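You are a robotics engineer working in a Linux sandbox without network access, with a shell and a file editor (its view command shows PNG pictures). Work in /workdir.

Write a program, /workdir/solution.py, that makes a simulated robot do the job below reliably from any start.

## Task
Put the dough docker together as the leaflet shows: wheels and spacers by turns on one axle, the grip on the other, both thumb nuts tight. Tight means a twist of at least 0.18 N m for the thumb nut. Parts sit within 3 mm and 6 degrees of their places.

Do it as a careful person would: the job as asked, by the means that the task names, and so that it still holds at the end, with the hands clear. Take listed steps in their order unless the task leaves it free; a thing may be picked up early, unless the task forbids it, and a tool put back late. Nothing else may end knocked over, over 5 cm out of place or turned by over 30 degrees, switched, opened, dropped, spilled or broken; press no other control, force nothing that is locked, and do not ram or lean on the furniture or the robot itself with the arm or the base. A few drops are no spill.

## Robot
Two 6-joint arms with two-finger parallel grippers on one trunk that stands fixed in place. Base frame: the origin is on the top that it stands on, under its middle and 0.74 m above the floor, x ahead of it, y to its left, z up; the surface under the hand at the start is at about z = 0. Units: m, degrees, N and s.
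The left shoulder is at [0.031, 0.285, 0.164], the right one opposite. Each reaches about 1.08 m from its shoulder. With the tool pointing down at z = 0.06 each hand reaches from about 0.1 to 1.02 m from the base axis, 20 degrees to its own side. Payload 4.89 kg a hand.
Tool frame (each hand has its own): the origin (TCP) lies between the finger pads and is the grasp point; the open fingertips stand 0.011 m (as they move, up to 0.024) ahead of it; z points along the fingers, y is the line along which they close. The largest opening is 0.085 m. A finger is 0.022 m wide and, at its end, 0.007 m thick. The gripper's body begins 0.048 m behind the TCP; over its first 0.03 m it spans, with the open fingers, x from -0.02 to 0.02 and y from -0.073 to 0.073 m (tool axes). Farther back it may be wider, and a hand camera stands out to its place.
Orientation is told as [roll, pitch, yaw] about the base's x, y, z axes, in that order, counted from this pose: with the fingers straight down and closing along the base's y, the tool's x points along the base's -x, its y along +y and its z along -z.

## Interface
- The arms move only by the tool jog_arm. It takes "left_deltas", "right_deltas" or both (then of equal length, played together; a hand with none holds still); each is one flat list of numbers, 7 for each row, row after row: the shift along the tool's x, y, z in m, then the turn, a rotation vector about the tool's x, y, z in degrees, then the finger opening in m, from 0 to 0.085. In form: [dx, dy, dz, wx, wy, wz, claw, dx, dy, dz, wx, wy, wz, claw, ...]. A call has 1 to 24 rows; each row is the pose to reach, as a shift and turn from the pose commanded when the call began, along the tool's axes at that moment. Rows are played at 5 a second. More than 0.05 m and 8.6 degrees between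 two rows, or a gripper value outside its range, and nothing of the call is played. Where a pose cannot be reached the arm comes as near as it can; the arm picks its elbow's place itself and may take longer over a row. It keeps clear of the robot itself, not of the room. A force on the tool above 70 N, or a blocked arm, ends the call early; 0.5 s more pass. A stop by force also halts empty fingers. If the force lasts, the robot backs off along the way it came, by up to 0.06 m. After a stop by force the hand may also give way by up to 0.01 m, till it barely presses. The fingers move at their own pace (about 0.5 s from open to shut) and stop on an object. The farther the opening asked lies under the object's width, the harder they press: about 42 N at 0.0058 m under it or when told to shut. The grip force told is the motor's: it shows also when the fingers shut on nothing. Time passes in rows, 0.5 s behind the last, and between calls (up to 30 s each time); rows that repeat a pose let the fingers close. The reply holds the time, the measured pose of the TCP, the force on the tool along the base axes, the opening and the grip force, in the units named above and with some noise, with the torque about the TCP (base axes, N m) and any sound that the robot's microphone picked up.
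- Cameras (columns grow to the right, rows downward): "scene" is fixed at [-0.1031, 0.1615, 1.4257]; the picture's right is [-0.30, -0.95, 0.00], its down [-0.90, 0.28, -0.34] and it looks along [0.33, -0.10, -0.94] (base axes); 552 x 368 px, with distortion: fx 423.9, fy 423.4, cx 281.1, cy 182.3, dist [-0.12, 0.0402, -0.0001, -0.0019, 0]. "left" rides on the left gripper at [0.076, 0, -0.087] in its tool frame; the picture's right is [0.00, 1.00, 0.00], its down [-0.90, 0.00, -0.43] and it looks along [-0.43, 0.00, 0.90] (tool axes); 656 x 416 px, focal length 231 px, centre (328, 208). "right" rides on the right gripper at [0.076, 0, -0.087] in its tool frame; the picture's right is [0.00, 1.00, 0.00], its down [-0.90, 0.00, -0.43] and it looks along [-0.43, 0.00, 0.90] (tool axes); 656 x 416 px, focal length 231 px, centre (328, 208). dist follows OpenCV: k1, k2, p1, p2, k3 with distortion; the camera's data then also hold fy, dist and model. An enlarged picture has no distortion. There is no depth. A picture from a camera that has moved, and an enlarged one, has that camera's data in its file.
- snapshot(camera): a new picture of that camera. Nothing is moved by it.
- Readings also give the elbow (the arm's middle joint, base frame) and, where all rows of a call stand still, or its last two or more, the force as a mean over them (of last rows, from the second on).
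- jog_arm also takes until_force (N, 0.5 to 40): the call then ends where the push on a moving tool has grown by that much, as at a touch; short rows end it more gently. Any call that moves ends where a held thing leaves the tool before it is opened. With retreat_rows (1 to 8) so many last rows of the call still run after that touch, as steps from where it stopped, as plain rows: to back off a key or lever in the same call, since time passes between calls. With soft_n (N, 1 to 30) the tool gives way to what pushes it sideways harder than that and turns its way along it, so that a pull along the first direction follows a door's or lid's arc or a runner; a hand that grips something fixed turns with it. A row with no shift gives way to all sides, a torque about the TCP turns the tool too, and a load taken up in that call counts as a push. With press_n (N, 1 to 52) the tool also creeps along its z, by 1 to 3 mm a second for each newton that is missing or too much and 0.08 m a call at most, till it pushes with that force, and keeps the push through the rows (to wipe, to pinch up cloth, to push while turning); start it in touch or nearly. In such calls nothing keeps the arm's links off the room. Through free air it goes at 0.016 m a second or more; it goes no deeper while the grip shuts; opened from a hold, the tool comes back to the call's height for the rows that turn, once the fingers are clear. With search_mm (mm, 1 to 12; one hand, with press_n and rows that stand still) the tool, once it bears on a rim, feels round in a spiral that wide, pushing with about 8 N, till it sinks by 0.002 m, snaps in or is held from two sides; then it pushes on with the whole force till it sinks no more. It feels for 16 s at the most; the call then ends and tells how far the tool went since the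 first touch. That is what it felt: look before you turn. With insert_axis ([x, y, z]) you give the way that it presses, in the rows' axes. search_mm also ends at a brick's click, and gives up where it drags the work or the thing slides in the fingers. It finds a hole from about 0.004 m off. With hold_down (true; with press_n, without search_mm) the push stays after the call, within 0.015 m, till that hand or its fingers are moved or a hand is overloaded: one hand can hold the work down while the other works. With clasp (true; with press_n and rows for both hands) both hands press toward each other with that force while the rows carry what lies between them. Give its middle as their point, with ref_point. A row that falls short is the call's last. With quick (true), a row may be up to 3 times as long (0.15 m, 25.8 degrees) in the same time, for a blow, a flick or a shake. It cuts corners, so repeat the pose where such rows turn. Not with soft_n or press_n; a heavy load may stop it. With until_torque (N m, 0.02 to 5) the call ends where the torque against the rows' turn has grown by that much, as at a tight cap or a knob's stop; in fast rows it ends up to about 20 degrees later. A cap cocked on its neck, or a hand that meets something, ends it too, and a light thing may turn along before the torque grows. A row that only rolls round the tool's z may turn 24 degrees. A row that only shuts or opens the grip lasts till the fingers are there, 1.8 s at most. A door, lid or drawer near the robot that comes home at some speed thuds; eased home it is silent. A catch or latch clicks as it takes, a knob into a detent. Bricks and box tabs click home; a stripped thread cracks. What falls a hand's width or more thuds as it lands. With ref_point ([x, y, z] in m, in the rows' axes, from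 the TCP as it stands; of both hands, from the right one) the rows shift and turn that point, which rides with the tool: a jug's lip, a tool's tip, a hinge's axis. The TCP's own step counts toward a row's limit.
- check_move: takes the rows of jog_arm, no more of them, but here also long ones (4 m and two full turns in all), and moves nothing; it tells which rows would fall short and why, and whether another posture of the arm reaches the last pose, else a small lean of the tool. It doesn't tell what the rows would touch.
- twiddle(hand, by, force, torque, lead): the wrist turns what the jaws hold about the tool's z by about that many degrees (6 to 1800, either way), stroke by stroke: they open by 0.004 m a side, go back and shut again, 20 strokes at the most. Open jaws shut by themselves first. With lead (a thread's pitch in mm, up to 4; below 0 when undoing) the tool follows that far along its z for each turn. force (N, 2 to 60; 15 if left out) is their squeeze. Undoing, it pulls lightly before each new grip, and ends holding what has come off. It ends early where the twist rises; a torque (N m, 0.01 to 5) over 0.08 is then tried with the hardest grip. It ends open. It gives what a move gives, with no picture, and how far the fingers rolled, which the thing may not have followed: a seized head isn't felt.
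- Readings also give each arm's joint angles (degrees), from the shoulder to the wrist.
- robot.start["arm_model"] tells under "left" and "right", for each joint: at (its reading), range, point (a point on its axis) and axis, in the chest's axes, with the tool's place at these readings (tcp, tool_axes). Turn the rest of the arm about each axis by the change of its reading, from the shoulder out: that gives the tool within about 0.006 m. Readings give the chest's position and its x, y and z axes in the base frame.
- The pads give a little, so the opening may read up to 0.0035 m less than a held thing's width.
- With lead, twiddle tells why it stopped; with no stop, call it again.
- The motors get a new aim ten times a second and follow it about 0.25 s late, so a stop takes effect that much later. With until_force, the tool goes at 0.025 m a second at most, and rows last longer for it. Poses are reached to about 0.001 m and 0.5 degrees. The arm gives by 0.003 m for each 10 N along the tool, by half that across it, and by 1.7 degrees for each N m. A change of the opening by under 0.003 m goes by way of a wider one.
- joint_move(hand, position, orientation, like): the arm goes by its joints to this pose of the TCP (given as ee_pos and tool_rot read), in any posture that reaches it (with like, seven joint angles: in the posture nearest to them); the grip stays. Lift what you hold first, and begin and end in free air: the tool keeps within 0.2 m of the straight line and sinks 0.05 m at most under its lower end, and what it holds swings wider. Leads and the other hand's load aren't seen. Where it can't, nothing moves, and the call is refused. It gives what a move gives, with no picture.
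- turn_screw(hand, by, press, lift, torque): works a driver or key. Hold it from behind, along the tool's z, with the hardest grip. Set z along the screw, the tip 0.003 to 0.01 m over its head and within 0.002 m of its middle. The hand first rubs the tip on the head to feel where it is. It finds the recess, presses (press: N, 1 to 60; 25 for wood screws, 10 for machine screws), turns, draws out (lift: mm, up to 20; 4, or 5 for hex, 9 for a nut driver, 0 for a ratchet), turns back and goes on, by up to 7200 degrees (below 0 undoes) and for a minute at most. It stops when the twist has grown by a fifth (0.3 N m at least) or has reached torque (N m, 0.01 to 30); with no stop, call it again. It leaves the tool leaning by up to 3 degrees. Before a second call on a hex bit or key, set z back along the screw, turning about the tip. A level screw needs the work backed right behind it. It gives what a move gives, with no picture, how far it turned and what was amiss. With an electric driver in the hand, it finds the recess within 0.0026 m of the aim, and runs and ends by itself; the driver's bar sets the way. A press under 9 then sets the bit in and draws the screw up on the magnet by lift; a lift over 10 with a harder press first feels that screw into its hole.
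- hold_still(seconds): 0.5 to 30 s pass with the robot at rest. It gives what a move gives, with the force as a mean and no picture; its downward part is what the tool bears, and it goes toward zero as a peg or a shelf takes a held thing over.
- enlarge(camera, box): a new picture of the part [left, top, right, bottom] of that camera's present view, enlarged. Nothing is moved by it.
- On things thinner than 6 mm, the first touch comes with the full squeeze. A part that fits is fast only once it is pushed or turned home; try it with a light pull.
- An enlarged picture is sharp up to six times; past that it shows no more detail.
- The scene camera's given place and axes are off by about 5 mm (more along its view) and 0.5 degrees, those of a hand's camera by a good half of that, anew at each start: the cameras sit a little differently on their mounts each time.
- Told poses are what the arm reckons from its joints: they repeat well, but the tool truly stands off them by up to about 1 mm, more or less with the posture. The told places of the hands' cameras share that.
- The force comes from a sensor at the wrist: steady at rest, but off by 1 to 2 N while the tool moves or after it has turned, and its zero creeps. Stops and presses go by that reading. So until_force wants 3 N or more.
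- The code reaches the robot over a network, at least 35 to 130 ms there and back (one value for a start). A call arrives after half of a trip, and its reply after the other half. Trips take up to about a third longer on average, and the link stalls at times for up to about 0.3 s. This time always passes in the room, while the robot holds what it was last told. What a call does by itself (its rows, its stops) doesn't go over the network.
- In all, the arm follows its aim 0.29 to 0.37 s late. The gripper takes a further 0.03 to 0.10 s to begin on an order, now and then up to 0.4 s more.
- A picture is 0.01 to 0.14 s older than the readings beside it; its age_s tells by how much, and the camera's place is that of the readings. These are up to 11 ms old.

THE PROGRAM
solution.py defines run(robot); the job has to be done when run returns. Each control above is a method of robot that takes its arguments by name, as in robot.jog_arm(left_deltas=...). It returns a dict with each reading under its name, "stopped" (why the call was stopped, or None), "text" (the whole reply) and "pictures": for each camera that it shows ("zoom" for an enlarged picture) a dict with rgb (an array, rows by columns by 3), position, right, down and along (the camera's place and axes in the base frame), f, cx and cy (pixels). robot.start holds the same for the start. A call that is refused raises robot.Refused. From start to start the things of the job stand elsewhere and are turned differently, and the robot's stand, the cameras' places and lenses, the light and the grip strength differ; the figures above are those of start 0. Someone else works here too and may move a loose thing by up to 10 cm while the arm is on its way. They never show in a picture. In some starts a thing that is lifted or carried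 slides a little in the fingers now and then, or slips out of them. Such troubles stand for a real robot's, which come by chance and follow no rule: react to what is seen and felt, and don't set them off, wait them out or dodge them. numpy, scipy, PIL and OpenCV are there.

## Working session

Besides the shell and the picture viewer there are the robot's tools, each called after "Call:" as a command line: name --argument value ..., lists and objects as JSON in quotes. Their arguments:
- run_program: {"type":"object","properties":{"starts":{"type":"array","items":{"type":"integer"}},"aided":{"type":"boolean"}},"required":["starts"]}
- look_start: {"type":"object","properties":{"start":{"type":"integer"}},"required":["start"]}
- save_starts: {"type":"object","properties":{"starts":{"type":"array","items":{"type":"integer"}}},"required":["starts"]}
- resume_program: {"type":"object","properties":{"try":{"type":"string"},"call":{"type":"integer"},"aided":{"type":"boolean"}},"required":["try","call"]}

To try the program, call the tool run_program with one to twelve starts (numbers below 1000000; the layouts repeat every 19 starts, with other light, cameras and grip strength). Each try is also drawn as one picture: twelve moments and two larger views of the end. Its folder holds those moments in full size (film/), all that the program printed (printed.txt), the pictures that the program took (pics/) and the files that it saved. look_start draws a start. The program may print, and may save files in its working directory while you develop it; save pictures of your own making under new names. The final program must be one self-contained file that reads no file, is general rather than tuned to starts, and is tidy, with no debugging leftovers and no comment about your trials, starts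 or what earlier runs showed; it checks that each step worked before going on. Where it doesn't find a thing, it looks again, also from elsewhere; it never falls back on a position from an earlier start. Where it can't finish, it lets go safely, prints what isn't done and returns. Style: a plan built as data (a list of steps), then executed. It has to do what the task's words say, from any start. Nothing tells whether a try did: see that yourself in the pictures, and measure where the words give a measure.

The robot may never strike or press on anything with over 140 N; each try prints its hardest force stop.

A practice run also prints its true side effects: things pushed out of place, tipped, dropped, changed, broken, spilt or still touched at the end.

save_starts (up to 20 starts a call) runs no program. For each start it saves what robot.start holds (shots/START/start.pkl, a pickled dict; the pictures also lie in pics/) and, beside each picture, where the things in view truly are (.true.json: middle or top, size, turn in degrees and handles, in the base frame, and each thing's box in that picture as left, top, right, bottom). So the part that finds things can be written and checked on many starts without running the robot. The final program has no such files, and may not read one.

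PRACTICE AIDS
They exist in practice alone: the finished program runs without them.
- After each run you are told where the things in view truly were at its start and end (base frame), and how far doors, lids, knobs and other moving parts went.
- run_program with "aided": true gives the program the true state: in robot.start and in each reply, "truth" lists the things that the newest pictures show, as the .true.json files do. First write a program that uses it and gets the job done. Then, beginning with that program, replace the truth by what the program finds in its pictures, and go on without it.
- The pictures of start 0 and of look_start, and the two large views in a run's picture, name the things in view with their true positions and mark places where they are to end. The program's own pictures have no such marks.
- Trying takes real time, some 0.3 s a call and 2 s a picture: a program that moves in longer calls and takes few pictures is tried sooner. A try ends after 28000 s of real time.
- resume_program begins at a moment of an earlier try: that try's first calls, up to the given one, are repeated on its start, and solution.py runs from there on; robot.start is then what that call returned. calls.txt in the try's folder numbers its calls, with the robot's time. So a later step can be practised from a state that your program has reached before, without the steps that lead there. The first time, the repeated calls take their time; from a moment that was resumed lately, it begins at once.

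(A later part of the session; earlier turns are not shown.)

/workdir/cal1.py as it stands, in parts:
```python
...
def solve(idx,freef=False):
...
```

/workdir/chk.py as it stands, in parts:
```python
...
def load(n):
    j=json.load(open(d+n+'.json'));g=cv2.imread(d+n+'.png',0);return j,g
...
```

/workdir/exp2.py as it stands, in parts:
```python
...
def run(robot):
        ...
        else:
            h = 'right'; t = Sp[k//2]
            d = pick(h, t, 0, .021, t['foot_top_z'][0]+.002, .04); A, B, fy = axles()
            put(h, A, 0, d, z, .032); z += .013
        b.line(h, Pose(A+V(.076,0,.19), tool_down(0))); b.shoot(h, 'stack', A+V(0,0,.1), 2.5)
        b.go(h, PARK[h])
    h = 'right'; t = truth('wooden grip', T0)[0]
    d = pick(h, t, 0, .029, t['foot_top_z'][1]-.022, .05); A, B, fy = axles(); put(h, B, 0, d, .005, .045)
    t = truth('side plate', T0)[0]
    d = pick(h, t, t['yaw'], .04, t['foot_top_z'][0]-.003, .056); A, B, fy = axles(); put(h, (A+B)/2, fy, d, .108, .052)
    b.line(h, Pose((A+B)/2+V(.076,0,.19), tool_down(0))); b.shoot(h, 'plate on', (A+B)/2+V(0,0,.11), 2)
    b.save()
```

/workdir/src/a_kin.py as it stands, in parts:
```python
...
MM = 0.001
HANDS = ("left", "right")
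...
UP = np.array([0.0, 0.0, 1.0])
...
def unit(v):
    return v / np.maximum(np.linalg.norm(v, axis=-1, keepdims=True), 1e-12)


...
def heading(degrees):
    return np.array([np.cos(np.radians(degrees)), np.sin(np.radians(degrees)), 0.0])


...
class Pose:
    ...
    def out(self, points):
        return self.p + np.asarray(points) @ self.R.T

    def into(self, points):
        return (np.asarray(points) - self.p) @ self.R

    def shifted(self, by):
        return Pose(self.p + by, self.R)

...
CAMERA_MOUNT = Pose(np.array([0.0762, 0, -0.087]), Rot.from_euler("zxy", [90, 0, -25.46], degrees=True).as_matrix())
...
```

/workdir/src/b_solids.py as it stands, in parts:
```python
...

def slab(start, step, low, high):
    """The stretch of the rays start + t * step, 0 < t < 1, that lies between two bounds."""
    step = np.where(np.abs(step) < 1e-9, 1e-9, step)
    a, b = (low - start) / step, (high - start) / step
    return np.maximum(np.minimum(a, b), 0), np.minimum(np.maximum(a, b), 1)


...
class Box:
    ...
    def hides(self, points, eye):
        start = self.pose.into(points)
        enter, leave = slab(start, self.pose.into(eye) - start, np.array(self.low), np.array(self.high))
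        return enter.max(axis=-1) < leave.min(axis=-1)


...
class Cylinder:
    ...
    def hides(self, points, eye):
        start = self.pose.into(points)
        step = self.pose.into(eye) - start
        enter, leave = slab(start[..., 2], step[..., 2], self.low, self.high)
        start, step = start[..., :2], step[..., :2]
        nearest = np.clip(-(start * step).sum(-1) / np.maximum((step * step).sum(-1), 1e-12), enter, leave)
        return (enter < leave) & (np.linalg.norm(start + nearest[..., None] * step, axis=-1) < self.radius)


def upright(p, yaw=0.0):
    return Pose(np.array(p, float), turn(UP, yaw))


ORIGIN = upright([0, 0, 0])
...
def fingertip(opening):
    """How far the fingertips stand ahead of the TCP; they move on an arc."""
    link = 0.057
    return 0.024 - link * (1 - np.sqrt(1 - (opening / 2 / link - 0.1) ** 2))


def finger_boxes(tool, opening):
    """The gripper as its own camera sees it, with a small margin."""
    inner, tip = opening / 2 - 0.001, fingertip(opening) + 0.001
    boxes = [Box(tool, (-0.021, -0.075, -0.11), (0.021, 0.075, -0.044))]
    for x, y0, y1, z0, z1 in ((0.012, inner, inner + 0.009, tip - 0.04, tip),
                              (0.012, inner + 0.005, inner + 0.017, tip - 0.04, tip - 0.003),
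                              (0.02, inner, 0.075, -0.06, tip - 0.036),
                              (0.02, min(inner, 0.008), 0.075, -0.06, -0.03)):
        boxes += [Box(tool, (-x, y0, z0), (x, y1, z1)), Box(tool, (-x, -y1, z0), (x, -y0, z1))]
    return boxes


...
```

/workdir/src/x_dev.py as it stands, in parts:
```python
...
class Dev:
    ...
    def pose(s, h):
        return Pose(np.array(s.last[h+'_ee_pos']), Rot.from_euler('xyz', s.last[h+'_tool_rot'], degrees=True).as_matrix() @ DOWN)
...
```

View /workdir/tmp/m2.png

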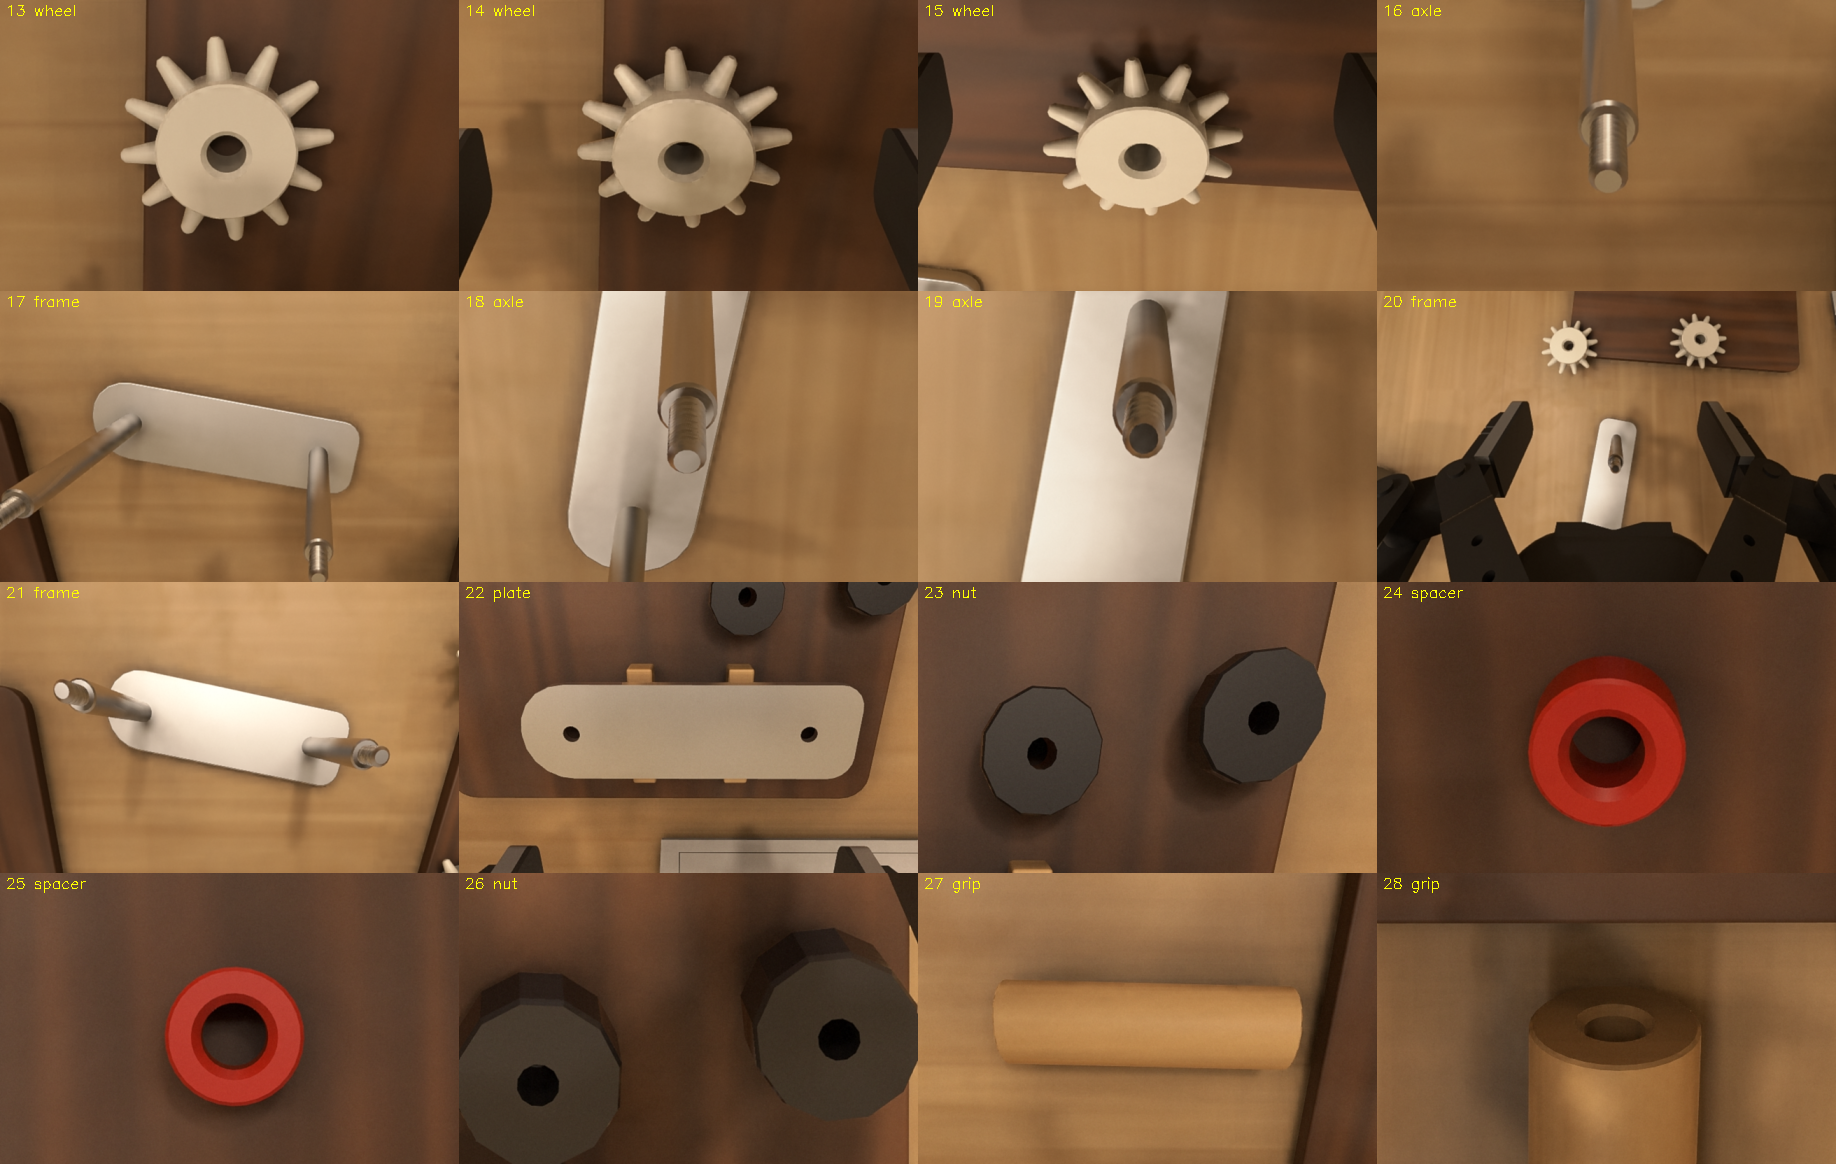

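View /workdir/tmp/m1.png

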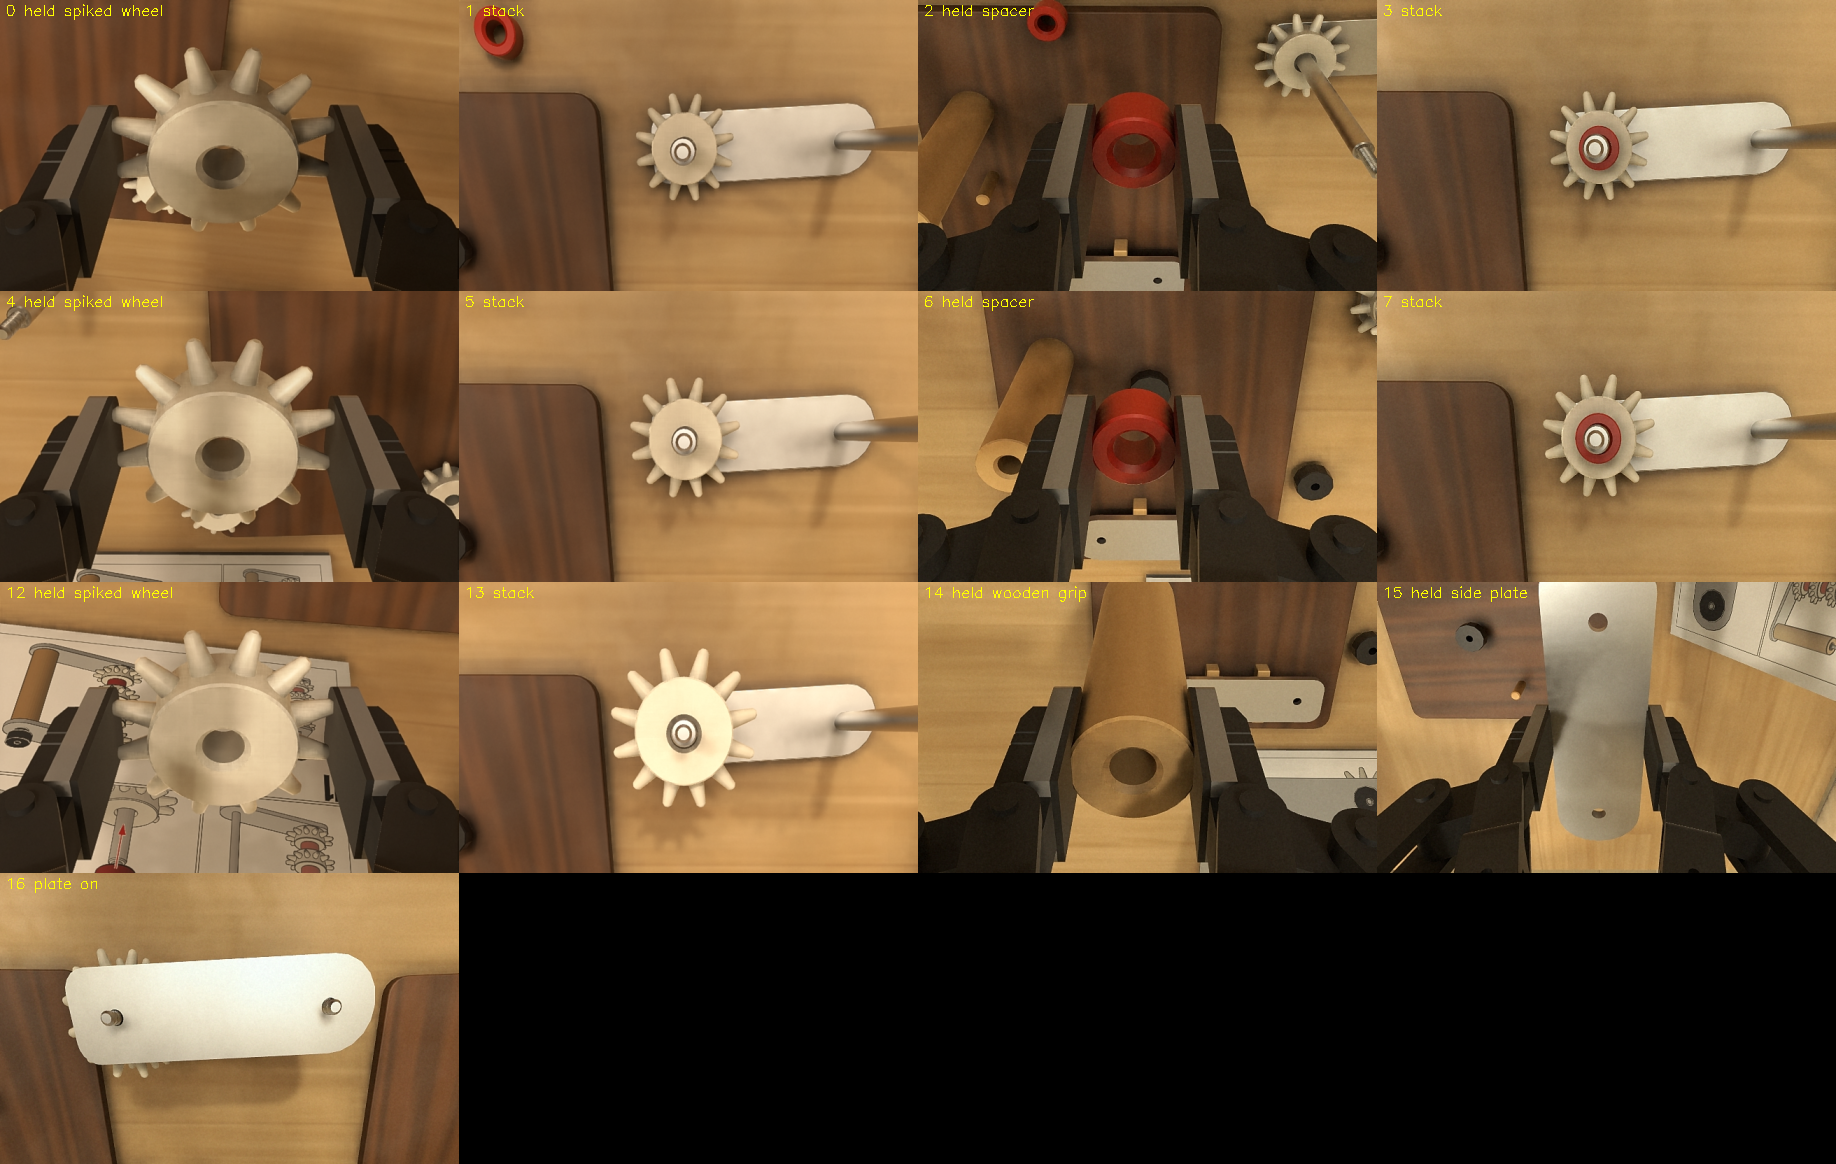

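```bash
cd /workdir; python - <<'E'
import re
s=open('src/b_solids.py').read()
s=s.replace('''        enter, leave = slab(start, self.pose.into(eye) - start, np.array(self.low), np.array(self.high))
''','''        enter, leave = slab(start, self.pose.into(eye) - start, np.add(self.low, SKIN), np.subtract(self.high, SKIN))
''')
s=s.replace("slab(start[..., 2], step[..., 2], self.low, self.high)","slab(start[..., 2], step[..., 2], self.low + SKIN, self.high - SKIN)")
s=s.replace("axis=-1) < self.radius)","axis=-1) < self.radius - SKIN)")
s=s.replace('''def slab(start''','''SKIN = 0.0007  # a solid hides nothing that lies less deep in it than this


def slab(start''',1)
s=s.replace("inner, tip = opening / 2 - 0.001, fingertip(opening) + 0.001","inner, tip = opening / 2 - 0.0015, fingertip(opening) + 0.0015")
s=s.replace("((0.012, inner, inner + 0.009, tip - 0.04, tip),","((0.0125, inner, inner + 0.01, tip - 0.04, tip),").replace("(0.012, inner + 0.005, inner + 0.017,","(0.0125, inner + 0.005, inner + 0.018,")
open('src/b_solids.py','w').write(s)
E
cat > src/c_shapes.py <<'E'


# ---------------------------------------------------------------- the things and their edges

def rim(corners, z, facing=1, hole=False, count=48):
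    """Samples of a closed, level edge: place, tangent and the normals of the two faces that meet there."""
    corners = np.vstack([corners, corners[:1]])
    run = np.r_[0, np.cumsum(np.linalg.norm(np.diff(corners, axis=0), axis=1))]
    stations = (np.arange(count) + 0.5) / count * run[-1]
    places = np.column_stack([np.interp(stations, run, corners[:, 0]), np.interp(stations, run, corners[:, 1]), np.full(count, z)])
    tangents = np.column_stack([unit(np.diff(corners, axis=0))[np.searchsorted(run, stations) - 1], np.zeros(count)])
    face = np.tile(facing * UP, (count, 1))
    return np.stack([places, tangents, face, face if hole else np.cross(tangents, UP)], axis=1)


def arc(radius, x=0.0, y=0.0, start=0, end=360, sides=72):
    return np.array([radius * heading(a)[:2] + [x, y] for a in np.linspace(start, end, sides + 1)[:sides + (end - start < 360)]])


def both_ends(corners, z, **options):
    return [rim(corners, facing * z, facing, **options) for facing in (1, -1)]


def tube(start, end, radius, end_radius=None, count=6):
    """Samples of a round bar or cone: place on its axis, direction, radius and taper."""
    start, end = np.array(start, float), np.array(end, float)
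    growth = 0.0 if end_radius is None else end_radius - radius
    share = (np.arange(count)[:, None] + 0.5) / count
    return np.column_stack([start + share * (end - start), np.tile(unit(end - start), (count, 1)), radius + share * growth,
                            np.full(count, growth / np.linalg.norm(end - start))])


@dataclass(eq=False)
class Shape:
    name: str
    size: float  # radius of a ball round it
    height: float
    rims: list
    tubes: list
    solids: list
    width: float = 0.0  # between the fingers
    period: float = 0.0  # the turn about its axis after which it looks the same; 0 if it is round


@dataclass(eq=False)
class Thing:
    shape: Shape
    pose: Pose

    @property
    def axis(self):
        return self.pose.R[:, 2]

    def solids(self):
        return [replace(solid, pose=self.pose @ solid.pose) for solid in self.shape.solids]

    def edges(self, eye):
        """Places and tangents of the edges that show from a point."""
        eye = self.pose.into(eye)
        rims = np.vstack(self.shape.rims)
        rims = rims[np.einsum("nij,nj->ni", rims[:, 2:], unit(eye - rims[:, 0])).max(axis=1) > 0.08]
        places, tangents = [rims[:, 0]], [rims[:, 1]]
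        if self.shape.tubes:
            tubes = np.vstack(self.shape.tubes)
            tubes = tubes[np.linalg.norm(np.cross(unit(eye - tubes[:, :3]), tubes[:, 3:6]), axis=1) > 0.25]
            centre, along, radius, taper = np.split(tubes, [3, 6, 7], axis=1)
            across = np.cross(along, eye - centre)
            sine = radius / np.linalg.norm(across, axis=1, keepdims=True)
            for side in (-1, 1):
                normal = sine * np.cross(unit(across), along) + side * np.sqrt(np.abs(1 - sine ** 2)) * unit(across)
                places.append(centre + radius * normal)
                tangents.append(along + taper * normal)
        places, tangents = np.vstack(places), np.vstack(tangents)
        shown = ~hidden(places, eye, self.shape.solids)
        return self.pose.out(places[shown]), tangents[shown] @ self.pose.R.T


def hidden(points, eye, solids):
    points = points + 0.002 * unit(eye - points)
    return np.any([solid.hides(points, eye) for solid in solids] + [np.zeros(len(points), bool)], axis=0)


def bored(radius, height, count):
    """The rims of a part that slides on an axle."""
    half = height / 2
    return (both_ends(arc(radius - 0.15 * MM), half - 0.25 * MM, count=count)
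            + both_ends(arc(6.85 * MM), half, hole=True, count=16)
            + both_ends(arc(5.35 * MM), half - 1.5 * MM, hole=True, count=24))


AXLE_X, BASE_TOP, SHOULDER, STUD_TOP, BOARD_TOP = 48 * MM, 5 * MM, 109 * MM, 125 * MM, 12 * MM
AXLES = {"wheel axle": np.array([-AXLE_X, 0, 0]), "grip axle": np.array([AXLE_X, 0, 0])}
SIDE_OUTLINE = np.vstack([arc(20 * MM, AXLE_X, 0, -90, 90, 12), arc(10 * MM, -58 * MM, 10 * MM, 90, 180, 6),
                          arc(10 * MM, -58 * MM, -10 * MM, 180, 270, 6)])
BOARD_OUTLINE = np.vstack([arc(15 * MM, x * 110 * MM, y * 85 * MM, 90 * k, 90 * k + 90, 6)
                           for k, (x, y) in enumerate([(1, 1), (-1, 1), (-1, -1), (1, -1)])])
SPIKES = [heading(30 * k) for k in range(12)]

WHEEL = Shape(
    "wheel", 30 * MM, 16 * MM, width=57 * MM, period=30,
    rims=bored(19 * MM, 16 * MM, 48) + [np.array([[29.4 * MM * way, np.cross(UP, way), UP, -UP] for way in SPIKES])],
    tubes=[tube(20 * MM * way, 28 * MM * way, 3.1 * MM, 1.75 * MM, 3) for way in SPIKES],
    solids=[Cylinder(ORIGIN, 19 * MM, -8 * MM, 8 * MM)])
SPACER = Shape(
    "spacer", 13 * MM, 13 * MM, width=21.4 * MM,
    rims=bored(10.8 * MM, 13 * MM, 48), tubes=[tube(-6 * MM * UP, 6 * MM * UP, 10.8 * MM)],
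    solids=[Cylinder(ORIGIN, 10.8 * MM, -6.5 * MM, 6.5 * MM)])
GRIP = Shape(
    "grip", 54 * MM, 103 * MM, width=29 * MM,
    rims=bored(14.5 * MM, 103 * MM, 36), tubes=[tube(-50 * MM * UP, 50 * MM * UP, 14.6 * MM, count=24)],
    solids=[Cylinder(ORIGIN, 14.6 * MM, -51.5 * MM, 51.5 * MM)])
NUT = Shape(
    "nut", 16 * MM, 16 * MM, width=26.4 * MM, period=30,
    rims=[rim(arc(13.5 * MM, sides=12), 7.8 * MM), rim(arc(13.5 * MM, sides=12), -2 * MM, -1),
          rim(arc(7 * MM), -8 * MM, -1, count=24), *both_ends(arc(3.3 * MM), 8 * MM, hole=True, count=20)],
    tubes=[tube(-2 * MM * UP, 7.5 * MM * UP, 13.3 * MM, count=4)],
    solids=[Cylinder(ORIGIN, 13.5 * MM, -2 * MM, 8 * MM), Cylinder(ORIGIN, 7 * MM, -8 * MM, 0)])
PLATE = Shape(
    "side plate", 70 * MM, 5 * MM, width=40 * MM, period=360,
    rims=both_ends(SIDE_OUTLINE, 2.3 * MM, count=120)
    + [end for x in (-AXLE_X, AXLE_X) for end in both_ends(arc(3.4 * MM, x), 2.5 * MM, hole=True, count=16)],
    tubes=[], solids=[Box(ORIGIN, (-68 * MM, -20 * MM, -2.5 * MM), (68 * MM, 20 * MM, 2.5 * MM))])
FRAME = Shape(
    "frame", 70 * MM, STUD_TOP, period=360,
    rims=[rim(SIDE_OUTLINE, 4.8 * MM, count=120)]
    + [rim(arc(radius, foot[0]), z, count=count) for foot in AXLES.values()
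       for radius, z, count in ((5 * MM, SHOULDER - MM, 20), (2 * MM, STUD_TOP, 12))],
    tubes=[tube(foot + low * UP, foot + high * UP, radius, count=count) for foot in AXLES.values()
           for low, high, radius, count in ((BASE_TOP, SHOULDER - MM, 5 * MM, 12), (SHOULDER, STUD_TOP - MM, 3 * MM, 4))],
    solids=[Box(ORIGIN, (-68 * MM, -20 * MM, 0), (68 * MM, 20 * MM, BASE_TOP))]
    + [Cylinder(upright(foot), radius, 0, top) for foot in AXLES.values() for radius, top in ((5 * MM, SHOULDER), (3 * MM, STUD_TOP))])
BOARD = Shape(
    "board", 160 * MM, BOARD_TOP, period=180, rims=[rim(BOARD_OUTLINE, BOARD_TOP, count=160)], tubes=[],
    solids=[Box(ORIGIN, (-125 * MM, -100 * MM, 0), (125 * MM, 100 * MM, BOARD_TOP))])
E
cat > src/d_view.py <<'E'


# ---------------------------------------------------------------- pictures, and fitting a thing's edges to them

def lookup(image, pixels):
    """The image's values at an array of pixel places."""
    flat = pixels.reshape(-1, 2).astype(np.float32)
    rows = np.resize(flat, (len(flat) // 1024 + 1, 1024, 2))
    values = cv2.remap(image, rows, None, cv2.INTER_LINEAR, borderMode=cv2.BORDER_CONSTANT)
    return values.reshape(-1, *image.shape[2:])[:len(flat)].reshape(pixels.shape[:-1] + image.shape[2:])


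def slopes(shades, blur=1.0):
    """The slope of each colour channel along the columns and along the rows."""
    smooth = cv2.GaussianBlur(shades, (0, 0), blur)
    return [cv2.Sobel(smooth, cv2.CV_32F, *order, scale=1 / 8) for order in ((1, 0), (0, 1))]


def edge_field(du, dv, floor):
    """Per pixel, the doubled angle of the edge's normal as a vector, near 1 long on a clear edge."""
    uu, vv, uv = (du * du).sum(-1), (dv * dv).sum(-1), (du * dv).sum(-1)
    return np.stack([uu - vv, 2 * uv], axis=-1) / (uu + vv + floor ** 2)[..., None]


def doubled(normals):
    return np.stack([normals[:, 0] ** 2 - normals[:, 1] ** 2, 2 * normals[:, 0] * normals[:, 1]], axis=-1)


class View:
    """A picture from a hand's camera."""

    def __init__(self, picture, tool, mount, opening):
        self.rgb, self.focus = picture["rgb"], picture["f"]
        self.centre = np.array([picture["cx"], picture["cy"]]) - 0.5
        self.tool, self.mount, self.screens = tool, mount, finger_boxes(tool, opening)
        self.shades = np.log(self.rgb.astype(np.float32) + 20)
        self.shades -= 0.6 * self.shades.mean(axis=2, keepdims=True)  # colour tells more than brightness
        self.du, self.dv = slopes(self.shades)
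        self.floor = 2.5 * float(np.median(np.sqrt((self.du ** 2 + self.dv ** 2).sum(-1)))) + 0.001
        self.field = edge_field(self.du, self.dv, self.floor)

    @property
    def camera(self):
        return self.tool @ self.mount

    def project(self, points):
        local = self.camera.into(points)
        return self.centre + self.focus * local[..., :2] / np.maximum(local[..., 2:], 1e-3)

    def rays(self, pixels):
        return unit(np.column_stack([(pixels - self.centre) / self.focus, np.ones(len(pixels))]) @ self.camera.R.T)

    def grain(self, point):
        """The size of a pixel at a point."""
        return max(self.camera.into(point)[2], 0.02) / self.focus

    def sees(self, points, solids=()):
        pixels = self.project(points)
        seen = np.all((pixels > 2) & (pixels < np.array(self.rgb.shape[1::-1]) - 3), axis=-1)
        seen[seen] = ~hidden(points[seen], self.camera.p, [*self.screens, *solids])
        return seen

    def outline(self, thing, solids=()):
        """Places, pixels and pixel normals of a thing's edges, as far as they are in sight."""
        places, tangents = thing.edges(self.camera.p)
        seen = self.sees(places, solids)
        pixels = self.project(places[seen])
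        along = unit(self.project(places[seen] + 1e-4 * tangents[seen]) - pixels)
        return places[seen], pixels, along[:, ::-1] * [1, -1]

    def nearest_edges(self, pixels, normals, reach):
        """How far along each normal the likeliest edge lies, in pixels, and how clear it is."""
        steps = np.linspace(-reach, reach, 2 * int(np.ceil(reach)) + 3)
        probes = pixels[:, None] + steps[:, None] * normals[:, None]
        du, dv = lookup(self.du, probes), lookup(self.dv, probes)
        nu, nv = normals.T[:, :, None, None]
        across, along = np.linalg.norm(du * nu + dv * nv, axis=-1), np.linalg.norm(du * nv - dv * nu, axis=-1)
        before, middle, after = across[:, :-2], across[:, 1:-1], across[:, 2:]
        clear = np.maximum(across - 1.5 * along, 0)[:, 1:-1] * ((middle >= before) & (middle > after))
        offsets = steps[1:-1] + (steps[1] - steps[0]) * (before - after) / np.minimum(2 * (before + after - 2 * middle), -1e-9)
        best = (np.arange(len(pixels)), np.argmax(np.sqrt(clear) * np.exp(-(steps[1:-1] / reach) ** 2), axis=1))
        return np.clip(offsets[best], -reach, reach), clear[best] ** 2 / (clear[best] ** 2 + self.floor ** 2)


def nudged(pose, change):
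    """A pose after a shift and a turn about its own origin (radians), both in the base's axes."""
    return Pose(pose.p + change[:3], Rot.from_rotvec(change[3:]).as_matrix() @ pose.R)


def refine(thing, views, solids, leeway, reaches=(2, 1.5, 1, 0.7, 0.5, 0.5)):
    """Draw a thing onto the edges near it. leeway: how far it may shift (m) and turn (degrees) along x, y and z."""
    stiffness = np.diag(1 / np.r_[leeway[:3], np.radians(leeway[3:])] ** 2)
    change = np.zeros(6)
    for reach in reaches:
        now = Thing(thing.shape, nudged(thing.pose, change))
        normal, pull = stiffness.copy(), -stiffness @ change
        for view in views:
            places, pixels, normals = view.outline(now, solids)
            if len(places) < 8:
                continue
            grain, camera = view.grain(now.pose.p), view.camera
            span = max(reach * MM / grain, 1.5 + reach / 2)
            offsets, clear = view.nearest_edges(pixels, normals, span)
            local = camera.into(places)
            slope = np.column_stack([normals, -(normals * local[:, :2]).sum(1) / local[:, 2]])
            slope = (slope * view.focus / local[:, 2:]) @ camera.R.T
            rows = np.hstack([slope, np.cross(places - now.pose.p, slope)])
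            weights = 0.2 * clear / (1 + (offsets / (0.5 * span)) ** 2) / (0.3 ** 2 + (0.15 * MM / grain) ** 2)
            normal += rows.T @ (rows * weights[:, None])
            pull += rows.T @ (offsets * weights)
        change = change + np.linalg.solve(normal, pull)
    return Thing(thing.shape, nudged(thing.pose, change))


def match(thing, views, solids):
    """The share of a thing's edges that the pictures bear out."""
    found = []
    for view in views:
        _, pixels, normals = view.outline(thing, solids)
        if len(pixels):
            allowed = max(0.4 * MM / view.grain(thing.pose.p), 0.8)
            offsets, clear = view.nearest_edges(pixels, normals, 1.5 * allowed + 0.5)
            found.extend(clear * (np.abs(offsets) < allowed))
    return sum(found) / max(len(found), 30)


def shortlist(guesses, shifts, views, solids, blur, keep):
    """The few best of all guessed poses, each at the best of the given shifts."""
    fields = [cv2.GaussianBlur(view.field, (0, 0), max(blur / view.grain(guesses[0].pose.p), 0.5)) for view in views]
    ranked = []
    for guess in guesses:
        score, count = np.zeros(len(shifts)), 0
        for view, field in zip(views, fields):
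            _, pixels, normals = view.outline(guess, solids)
            thin = slice(None, None, len(pixels) // 70 + 1)
            moves = view.project(guess.pose.p + shifts) - view.project(guess.pose.p)
            if len(pixels):
                score += np.einsum("snk,nk->s", lookup(field, pixels[thin] + moves[:, None]), doubled(normals[thin]))
                count += len(pixels[thin])
        ranked.append((score.max() / max(count, 20), Thing(guess.shape, guess.pose.shifted(shifts[score.argmax()]))))
    return [thing for _, thing in sorted(ranked, key=lambda entry: -entry[0])[:keep]]


def grid(step, *spans):
    """All shifts up to the spans along x, y and z."""
    return np.array(list(itertools.product(*[step * np.arange(-round(span / step), round(span / step) + 1) for span in spans])))
E
cat > dv.py <<'E'
import pickle,sys,time,glob,json
for f in sorted(glob.glob('/workdir/src/[a-w]_*.py')): exec(compile(open(f).read(),f,'exec'))
np.set_printoptions(suppress=True,linewidth=170,precision=2)
def cam_axes(pic): return Rot.from_matrix(np.array([pic['right'],pic['down'],pic['along']]).T).as_matrix()
def mkview(s,mount=CAMERA_MOUNT):
    return View(s['pic'],Pose(s['pose'][0],cam_axes(s['pic'])@CAMERA_MOUNT.R.T),mount,s['opening'])
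def draw(view,things,solids=(),scale=1,crop=None,text=''):
    im=cv2.resize(view.rgb[:,:,::-1],None,fx=scale,fy=scale,interpolation=cv2.INTER_CUBIC)
    for t in things:
        _,px,n=view.outline(t,solids)
        for p in px: cv2.circle(im,tuple(np.round(((p+.5)*scale-.5)*16).astype(int).tolist()),14,(0,255,0),-1,cv2.LINE_AA,4)
    if crop is not None:
        c=(view.project(things[0].pose.p if crop is True else crop)+.5)*scale; r=things[0].shape.size*1.35/view.grain(things[0].pose.p)*scale
        k=320/(2*r); im=cv2.warpAffine(im,np.array([[k,0,160-k*c[0]],[0,k,160-k*c[1]]]),(320,320),flags=cv2.INTER_CUBIC if k>1 else cv2.INTER_AREA)
    cv2.putText(im,text,(3,14),0,.45,(0,255,255)); return im
def sheet(ims,cols,out='tmp/m1.png'):
    ims=list(ims)
    while len(ims)%cols: ims.append(ims[0]*0)
    cv2.imwrite(out,np.vstack([np.hstack(ims[k:k+cols]) for k in range(0,len(ims),cols)]))
E
cat > t1.py <<'E'
from dv import *
S=pickle.load(open('runs/010_start20/views.pkl','rb'))
for s in S[:6]:
    print(s['hand'],Rot.from_matrix(s['pose'][1].T@cam_axes(s['pic'])@CAMERA_MOUNT.R.T).as_rotvec(degrees=True), (s['pic']['position']-s['pose'][0]-cam_axes(s['pic'])@CAMERA_MOUNT.R.T@CAMERA_MOUNT.p)*1000, s['pic']['right'])
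S=pickle.load(open('runs/004_start0/views.pkl','rb'))
print([(i,s['hand'],s['opening']) for i,s in enumerate(S)][10:])
E
python t1.py
```

```text
left [-0.03 -0.1   0.02] [-1.34 -0.38 -1.16] [0. 1. 0.]
right [-0.05 -0.03  0.03] [-0.3   0.33  0.31] [0. 1. 0.]
left [-0.03 -0.07  0.07] [-1.25 -0.46 -0.9 ] [-0.82  0.57  0.  ]
right [-0.04 -0.05 -0.01] [-0.47  0.26  0.36] [0.82 0.57 0.  ]
left [-0.04  0.   -0.01] [-1.58 -0.38 -0.94] [0.82 0.57 0.  ]
right [ 0.04 -0.05 -0.01] [-0.19  0.21  0.59] [-0.82  0.57 -0.  ]
[(10, 'left', 0.0852), (11, 'left', 0.0399), (12, 'left', 0.0), (13, 'left', 0.0852), (14, 'left', 0.0852), (15, 'left', 0.0852), (16, 'left', 0.0852), (17, 'left', 0.0852), (18, 'left', 0.0852), (19, 'left', 0.0852), (20, 'left', 0.0852), (21, 'left', 0.0852), (22, 'right', 0.0852), (23, 'right', 0.0852), (24, 'right', 0.0852), (25, 'right', 0.0852), (26, 'right', 0.0852), (27, 'right', 0.0852), (28, 'right', 0.0852)]
```

```bash
cd /workdir; cat > src/e_calibrate.py <<'E'


# ---------------------------------------------------------------- where a camera truly sits on its hand

def crossing(first, first_pixels, second, second_pixels):
    """By how much matching rays of two views miss each other (in pixels), and where they pass."""
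    a, b, between = first.rays(first_pixels), second.rays(second_pixels), second.camera.p - first.camera.p
    across = np.cross(a, b)
    sine = np.maximum(np.linalg.norm(across, axis=1), 1e-6)
    distance = (np.cross(between, b) * across).sum(1) / sine ** 2
    miss = across @ between / sine * first.focus / np.maximum(distance, 1e-3)
    return np.where(sine > 0.08, miss, 1e3), first.camera.p + distance[:, None] * a


def matched_features(views):
    sift = cv2.SIFT_create(contrastThreshold=0.012, enable_precise_upscale=True)
    features, pairs = [], []
    for view in views:
        keys, marks = sift.detectAndCompute(cv2.cvtColor(view.rgb, cv2.COLOR_RGB2GRAY), None)
        pixels = np.array([key.pt for key in keys])
        free = view.sees(view.camera.p + 0.3 * view.rays(pixels))
        features.append((view, pixels[free], marks[free]))
    for (first, a, a_marks), (second, b, b_marks) in itertools.combinations(features, 2):
        kept = [m for m, n in cv2.BFMatcher().knnMatch(a_marks, b_marks, k=2) if m.distance < 0.75 * n.distance]
        a, b = a[[m.queryIdx for m in kept]], b[[m.trainIdx for m in kept]]
        miss, points = crossing(first, a, second, b)
        sound = (np.abs(miss) < 6) & (points[:, 2] > -0.03) & (np.linalg.norm(points - first.camera.p, axis=1) < 0.7)
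        pairs.append((first, a[sound], second, b[sound]))
    return pairs


def calibrate(views):
    """Set the views' mount so that their rays meet; return it with the points in the room where they do."""
    pairs = matched_features(views)

    def misses(change):
        for view in views:
            view.mount = nudged(CAMERA_MOUNT, change)
        return np.concatenate([crossing(*pair)[0] for pair in pairs] + [change * [100, 100, 100, 60, 60, 60]])

    misses(least_squares(misses, np.zeros(6), loss="cauchy", f_scale=0.4, x_scale=0.001).x)
    return views[0].mount, np.vstack([points[np.abs(miss) < 0.7] for miss, points in (crossing(*pair) for pair in pairs)])
E
cat >> dv.py <<'E'
def load(run, tags=('survey','cal')):
    S=pickle.load(open(run+'/views.pkl','rb')); out={}
    for h in HANDS:
        mine=[s for s in S if s['hand']==h]
        cal=[s for s in mine if s['tag'] in tags]
        off=np.mean([s['pic']['position']-s['pose'][0]-cam_axes(s['pic'])@CAMERA_MOUNT.R.T@CAMERA_MOUNT.p for s in (cal or mine)],axis=0) if mine else 0
        for s in mine:
            R=cam_axes(s['pic'])@CAMERA_MOUNT.R.T
            s['view']=View(s['pic'],Pose(s['pic']['position']-off-R@CAMERA_MOUNT.p,R),CAMERA_MOUNT,s['opening'])
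        if cal:
            m,pts=calibrate([s['view'] for s in cal]); out[h]=(m,pts)
            for s in mine: s['view'].mount=m
    return S,out
NAMES={'spiked wheel':WHEEL,'spacer':SPACER,'thumb nut':NUT,'wooden grip':GRIP,'side plate':PLATE,'docker frame':FRAME,'drying board':BOARD}
def from_truth(T):
    out=[]
    for t in T:
        sh=NAMES.get(t['name'])
        if sh is None: continue
        c=np.array(t['centre'],float)
        if sh in (FRAME,BOARD): c[2]=0
        th=Thing(sh,upright(c,t['yaw'])); th.tilt=t['tilt']; out.append(th)
    return out
def truth_of(start): return json.load(open(f'/workdir/shots/{start%19}/pics/000_scene.true.json'))
E
cat > t1.py <<'E'
from dv import *
for r in ['runs/004_start0','runs/010_start19','runs/010_start20','runs/010_start24','runs/010_start26']:
    t=time.time(); S,c=load(r)
    for h,(m,pts) in c.items(): print(r,h,(m.p-CAMERA_MOUNT.p)*1000,Rot.from_matrix(m.R@CAMERA_MOUNT.R.T).as_rotvec(degrees=True),len(pts),'table z',np.median(pts[abs(pts[:,2])<.004,2])*1000,(abs(pts[:,2])<.004).sum(),'board',np.median(pts[abs(pts[:,2]-.012)<.004,2])*1000,round(time.time()-t,1))
T=truth_of(0); print(type(T), T if isinstance(T,list) else T.keys())
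E
python t1.py | cut -c1-400
```

```text
runs/004_start0 left [ 0.47  0.73 -2.58] [-0.08  0.05  0.02] 2058 table z 0.3821623364097526 124 board 11.48401482185929 5.1
runs/010_start19 left [-0.46 -2.75  0.76] [-0.14 -0.04  0.24] 286 table z 0.5373544580027367 25 board 12.100884057405281 4.4
runs/010_start19 right [ 4.47 -0.4  -1.32] [-0.26 -0.4   0.03] 226 table z -0.33571496158810166 18 board 12.236863418449595 4.4
runs/010_start20 left [-2.41  2.19 -0.13] [ 0.13 -0.39 -0.  ] 467 table z 2.13992009819558 15 board 12.880065165759513 4.8
runs/010_start20 right [ 3.47  2.41 -1.41] [0.54 0.01 0.14] 255 table z 0.9273729323843738 19 board 13.104104294583918 4.8
runs/010_start24 left [0.   0.84 0.09] [-0.14 -0.27  0.15] 343 table z -0.3221356046633206 26 board 12.912456881043088 3.0
runs/010_start24 right [-1.79 -0.48  0.46] [-0.07  0.02 -0.1 ] 256 table z 0.6056343158188648 30 board 12.931076126524943 3.0
runs/010_start26 left [-0.09 -0.83  0.97] [-0.14 -0.39  0.03] 404 table z 0.5764771663154811 12 board 12.330992939821705 3.6
runs/010_start26 right [ 1.49  0.18 -0.68] [-0.05 -0.03  0.33] 255 table z 1.5270984488948147 17 board 11.553448116163544 3.6
<class 'dict'> dict_keys(['time_s', 'things'])
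```

```bash
cd /workdir; cat > t1.py <<'E'
from dv import *
S,c=load('runs/004_start0')
ims=[]
for i in (10,3):
    v=S[i]['view']; print(v.focus)
    o=S[i]['opening']; tip=fingertip(o); print(tip)
    sc=1 if i==10 else 3
    im=cv2.resize(v.rgb[:,:,::-1],None,fx=sc*2,fy=sc*2,interpolation=cv2.INTER_CUBIC)
    im=(255*(im/255.)**.6).astype(np.uint8)
    for s in(-1,1):
        for P in itertools.product((-.011,.011),(s*o/2,s*(o/2+.007)),(tip,tip-.0375)):
            p=(v.project(v.tool.out(np.array(P)))+.5)*sc*2-.5
            cv2.circle(im,tuple(np.round(p).astype(int).tolist()),2,(0,255,0),-1)
    if i==3: im=im[1250:1250+832,950:950+1312]
    ims.append(im)
sheet(ims,1)
E
python t1.py
```

```text
579.1
0.010444102016269136
231.3
0.010444102016269136
```

View /workdir/tmp/m1.png

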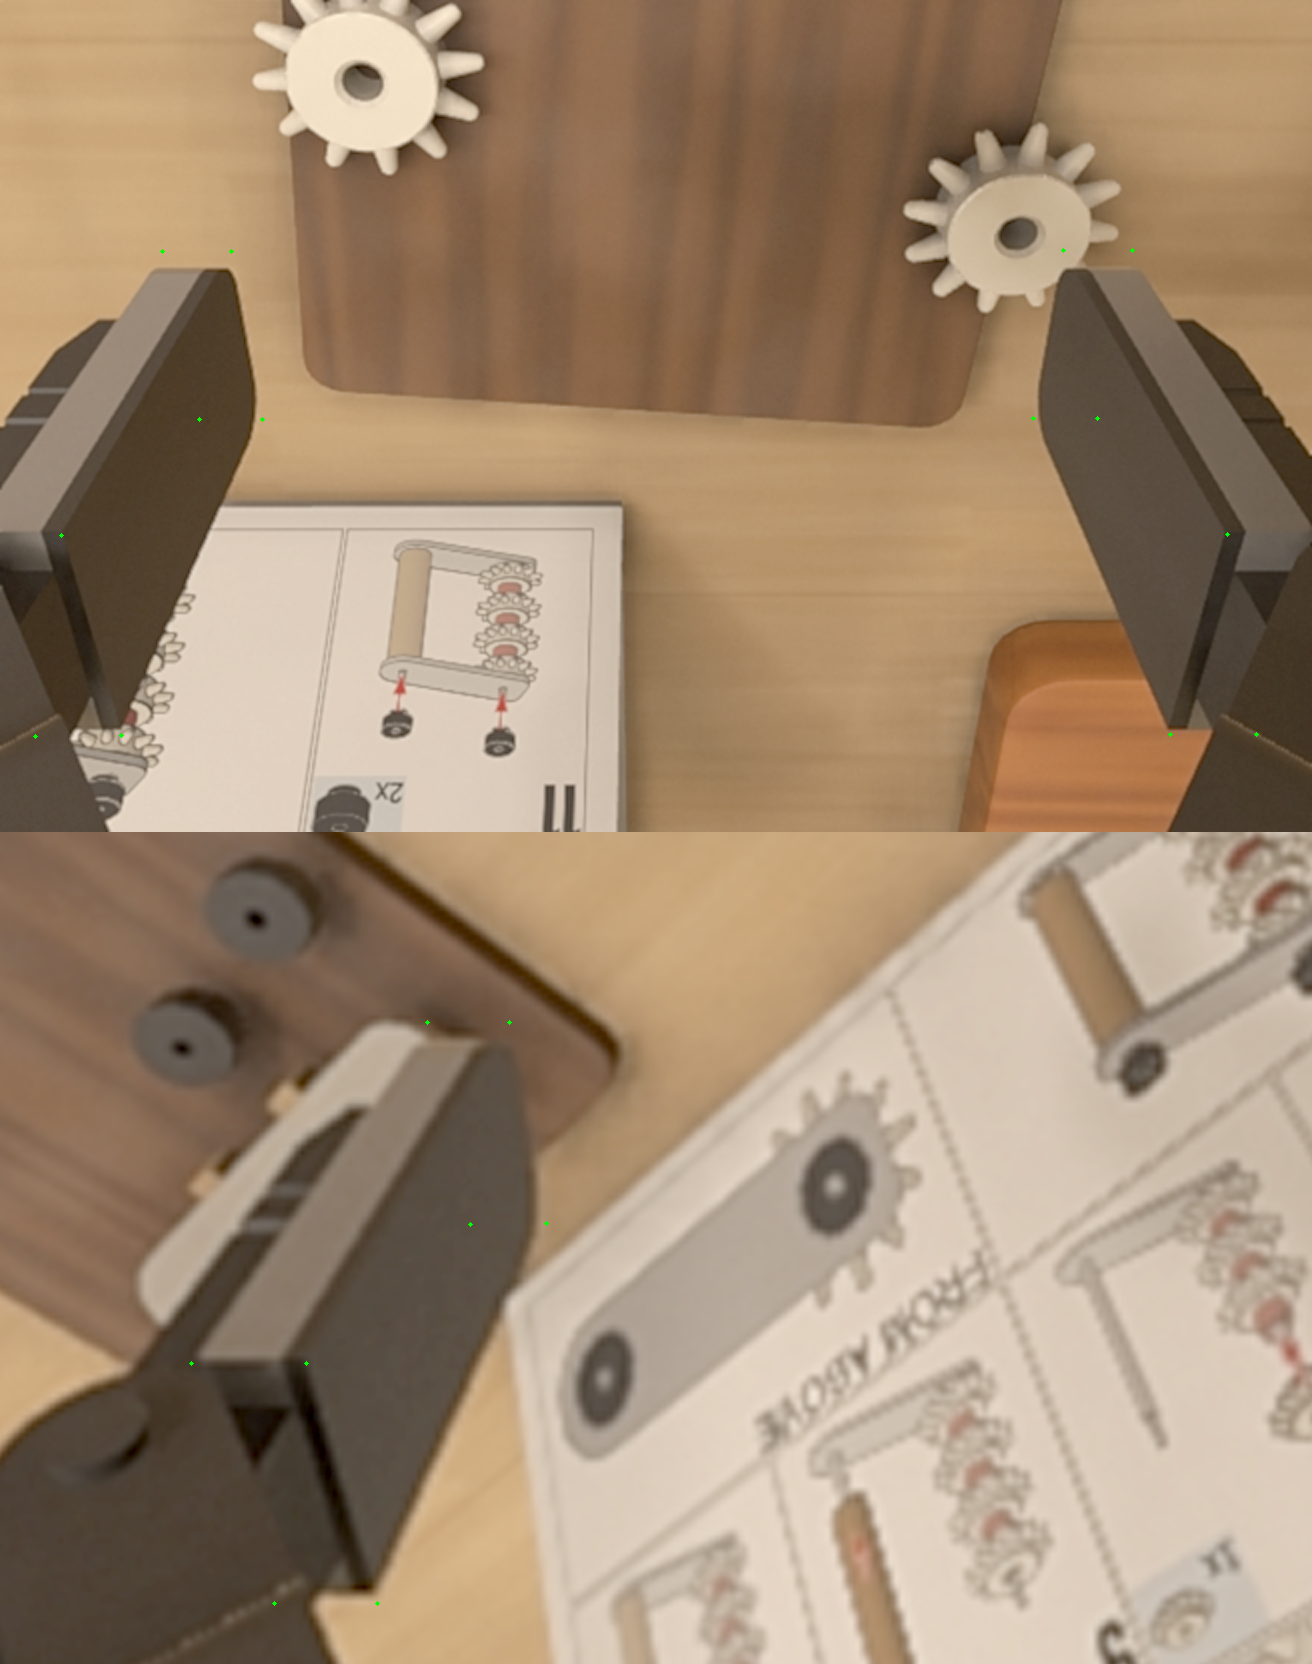

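```bash
cd /workdir; cat > t1.py <<'E'
from dv import *
def line(a,b,n):
    a,b=np.array(a)*MM,np.array(b)*MM
    return np.array([[p,unit(b-a),-UP,-UP] for p in np.linspace(a,b,n)])
names=['tip','far','corner','outer','rear']
L=lambda s:[line((5,s*42.6,10.44),(-6,s*42.6,10.44),12),line((-11,s*42.6,5),(-11,s*42.6,-25),16),line((9.7,s*44,9.15),(9.7,s*49,9.15),12),line((11,s*50.4,5),(11,s*50.4,-3),8),line((11,s*45,-27.06),(11,s*49,-27.06),8)]
for r in ['runs/004_start0','runs/010_start19','runs/010_start20','runs/010_start24','runs/010_start26']:
    S,c=load(r)
    for h in c:
        V=[s['view'] for s in S if s['hand']==h and s['tag'] in('cal','survey')]
        for v in V: v.tool=ORIGIN; v.screens=[]
        F=Shape('f',.06,0,L(1)[:3]+L(-1)[:3],[],[])
        t=refine(Thing(F,ORIGIN),V,[],(.005,.005,.005,.01,.01,.01))
        out=[]
        for k in range(5):
            o=[]
            for v in V:
                for s in(1,-1):
                    G=Thing(Shape('f',.06,0,[L(s)[k]],[],[]),t.pose)
                    pl,px,n=v.outline(G); of,cl=v.nearest_edges(px,n,2); 
                    sg=np.sign((n*(px-v.project(np.array([0,s*.046,-.008])))).sum(1))
                    o+=list((of*sg*v.grain(pl[0])*1000)[cl>.5])
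            out.append(np.median(o))
        print(r[-8:],h,t.pose.p*1000,round(match(t,V,[]),2),np.array(out))
E
python t1.py
```

```text
4_start0 left [ 0.5  -0.15 -0.66] 0.87 [ 0.08 -0.1  -0.09  0.5  -0.27]
_start19 left [ 0.01 -0.05  0.03] 0.91 [ 0.11 -0.11 -0.16  0.62 -0.33]
_start19 right [ 1.28 -0.14 -0.23] 0.91 [ 0.11 -0.09 -0.12  0.49 -0.45]
_start20 left [ 0.8   0.44 -0.69] 0.88 [ 0.14 -0.15 -0.17  0.26 -0.47]
_start20 right [-0.36  0.74  0.41] 0.93 [ 0.04 -0.04 -0.09  0.32 -0.15]
_start24 left [ 1.01 -0.48 -0.24] 0.89 [ 0.08 -0.07 -0.07  0.4  -0.31]
_start24 right [ 0.21 -0.59  0.51] 0.92 [ 0.07 -0.06 -0.08  0.6  -0.16]
_start26 left [-0.14 -0.09 -0.86] 0.92 [ 0.12 -0.11 -0.12  0.46 -0.39]
_start26 right [-0.48 -1.1   0.18] 0.94 [ 0.1  -0.1  -0.09  0.72 -0.29]
```

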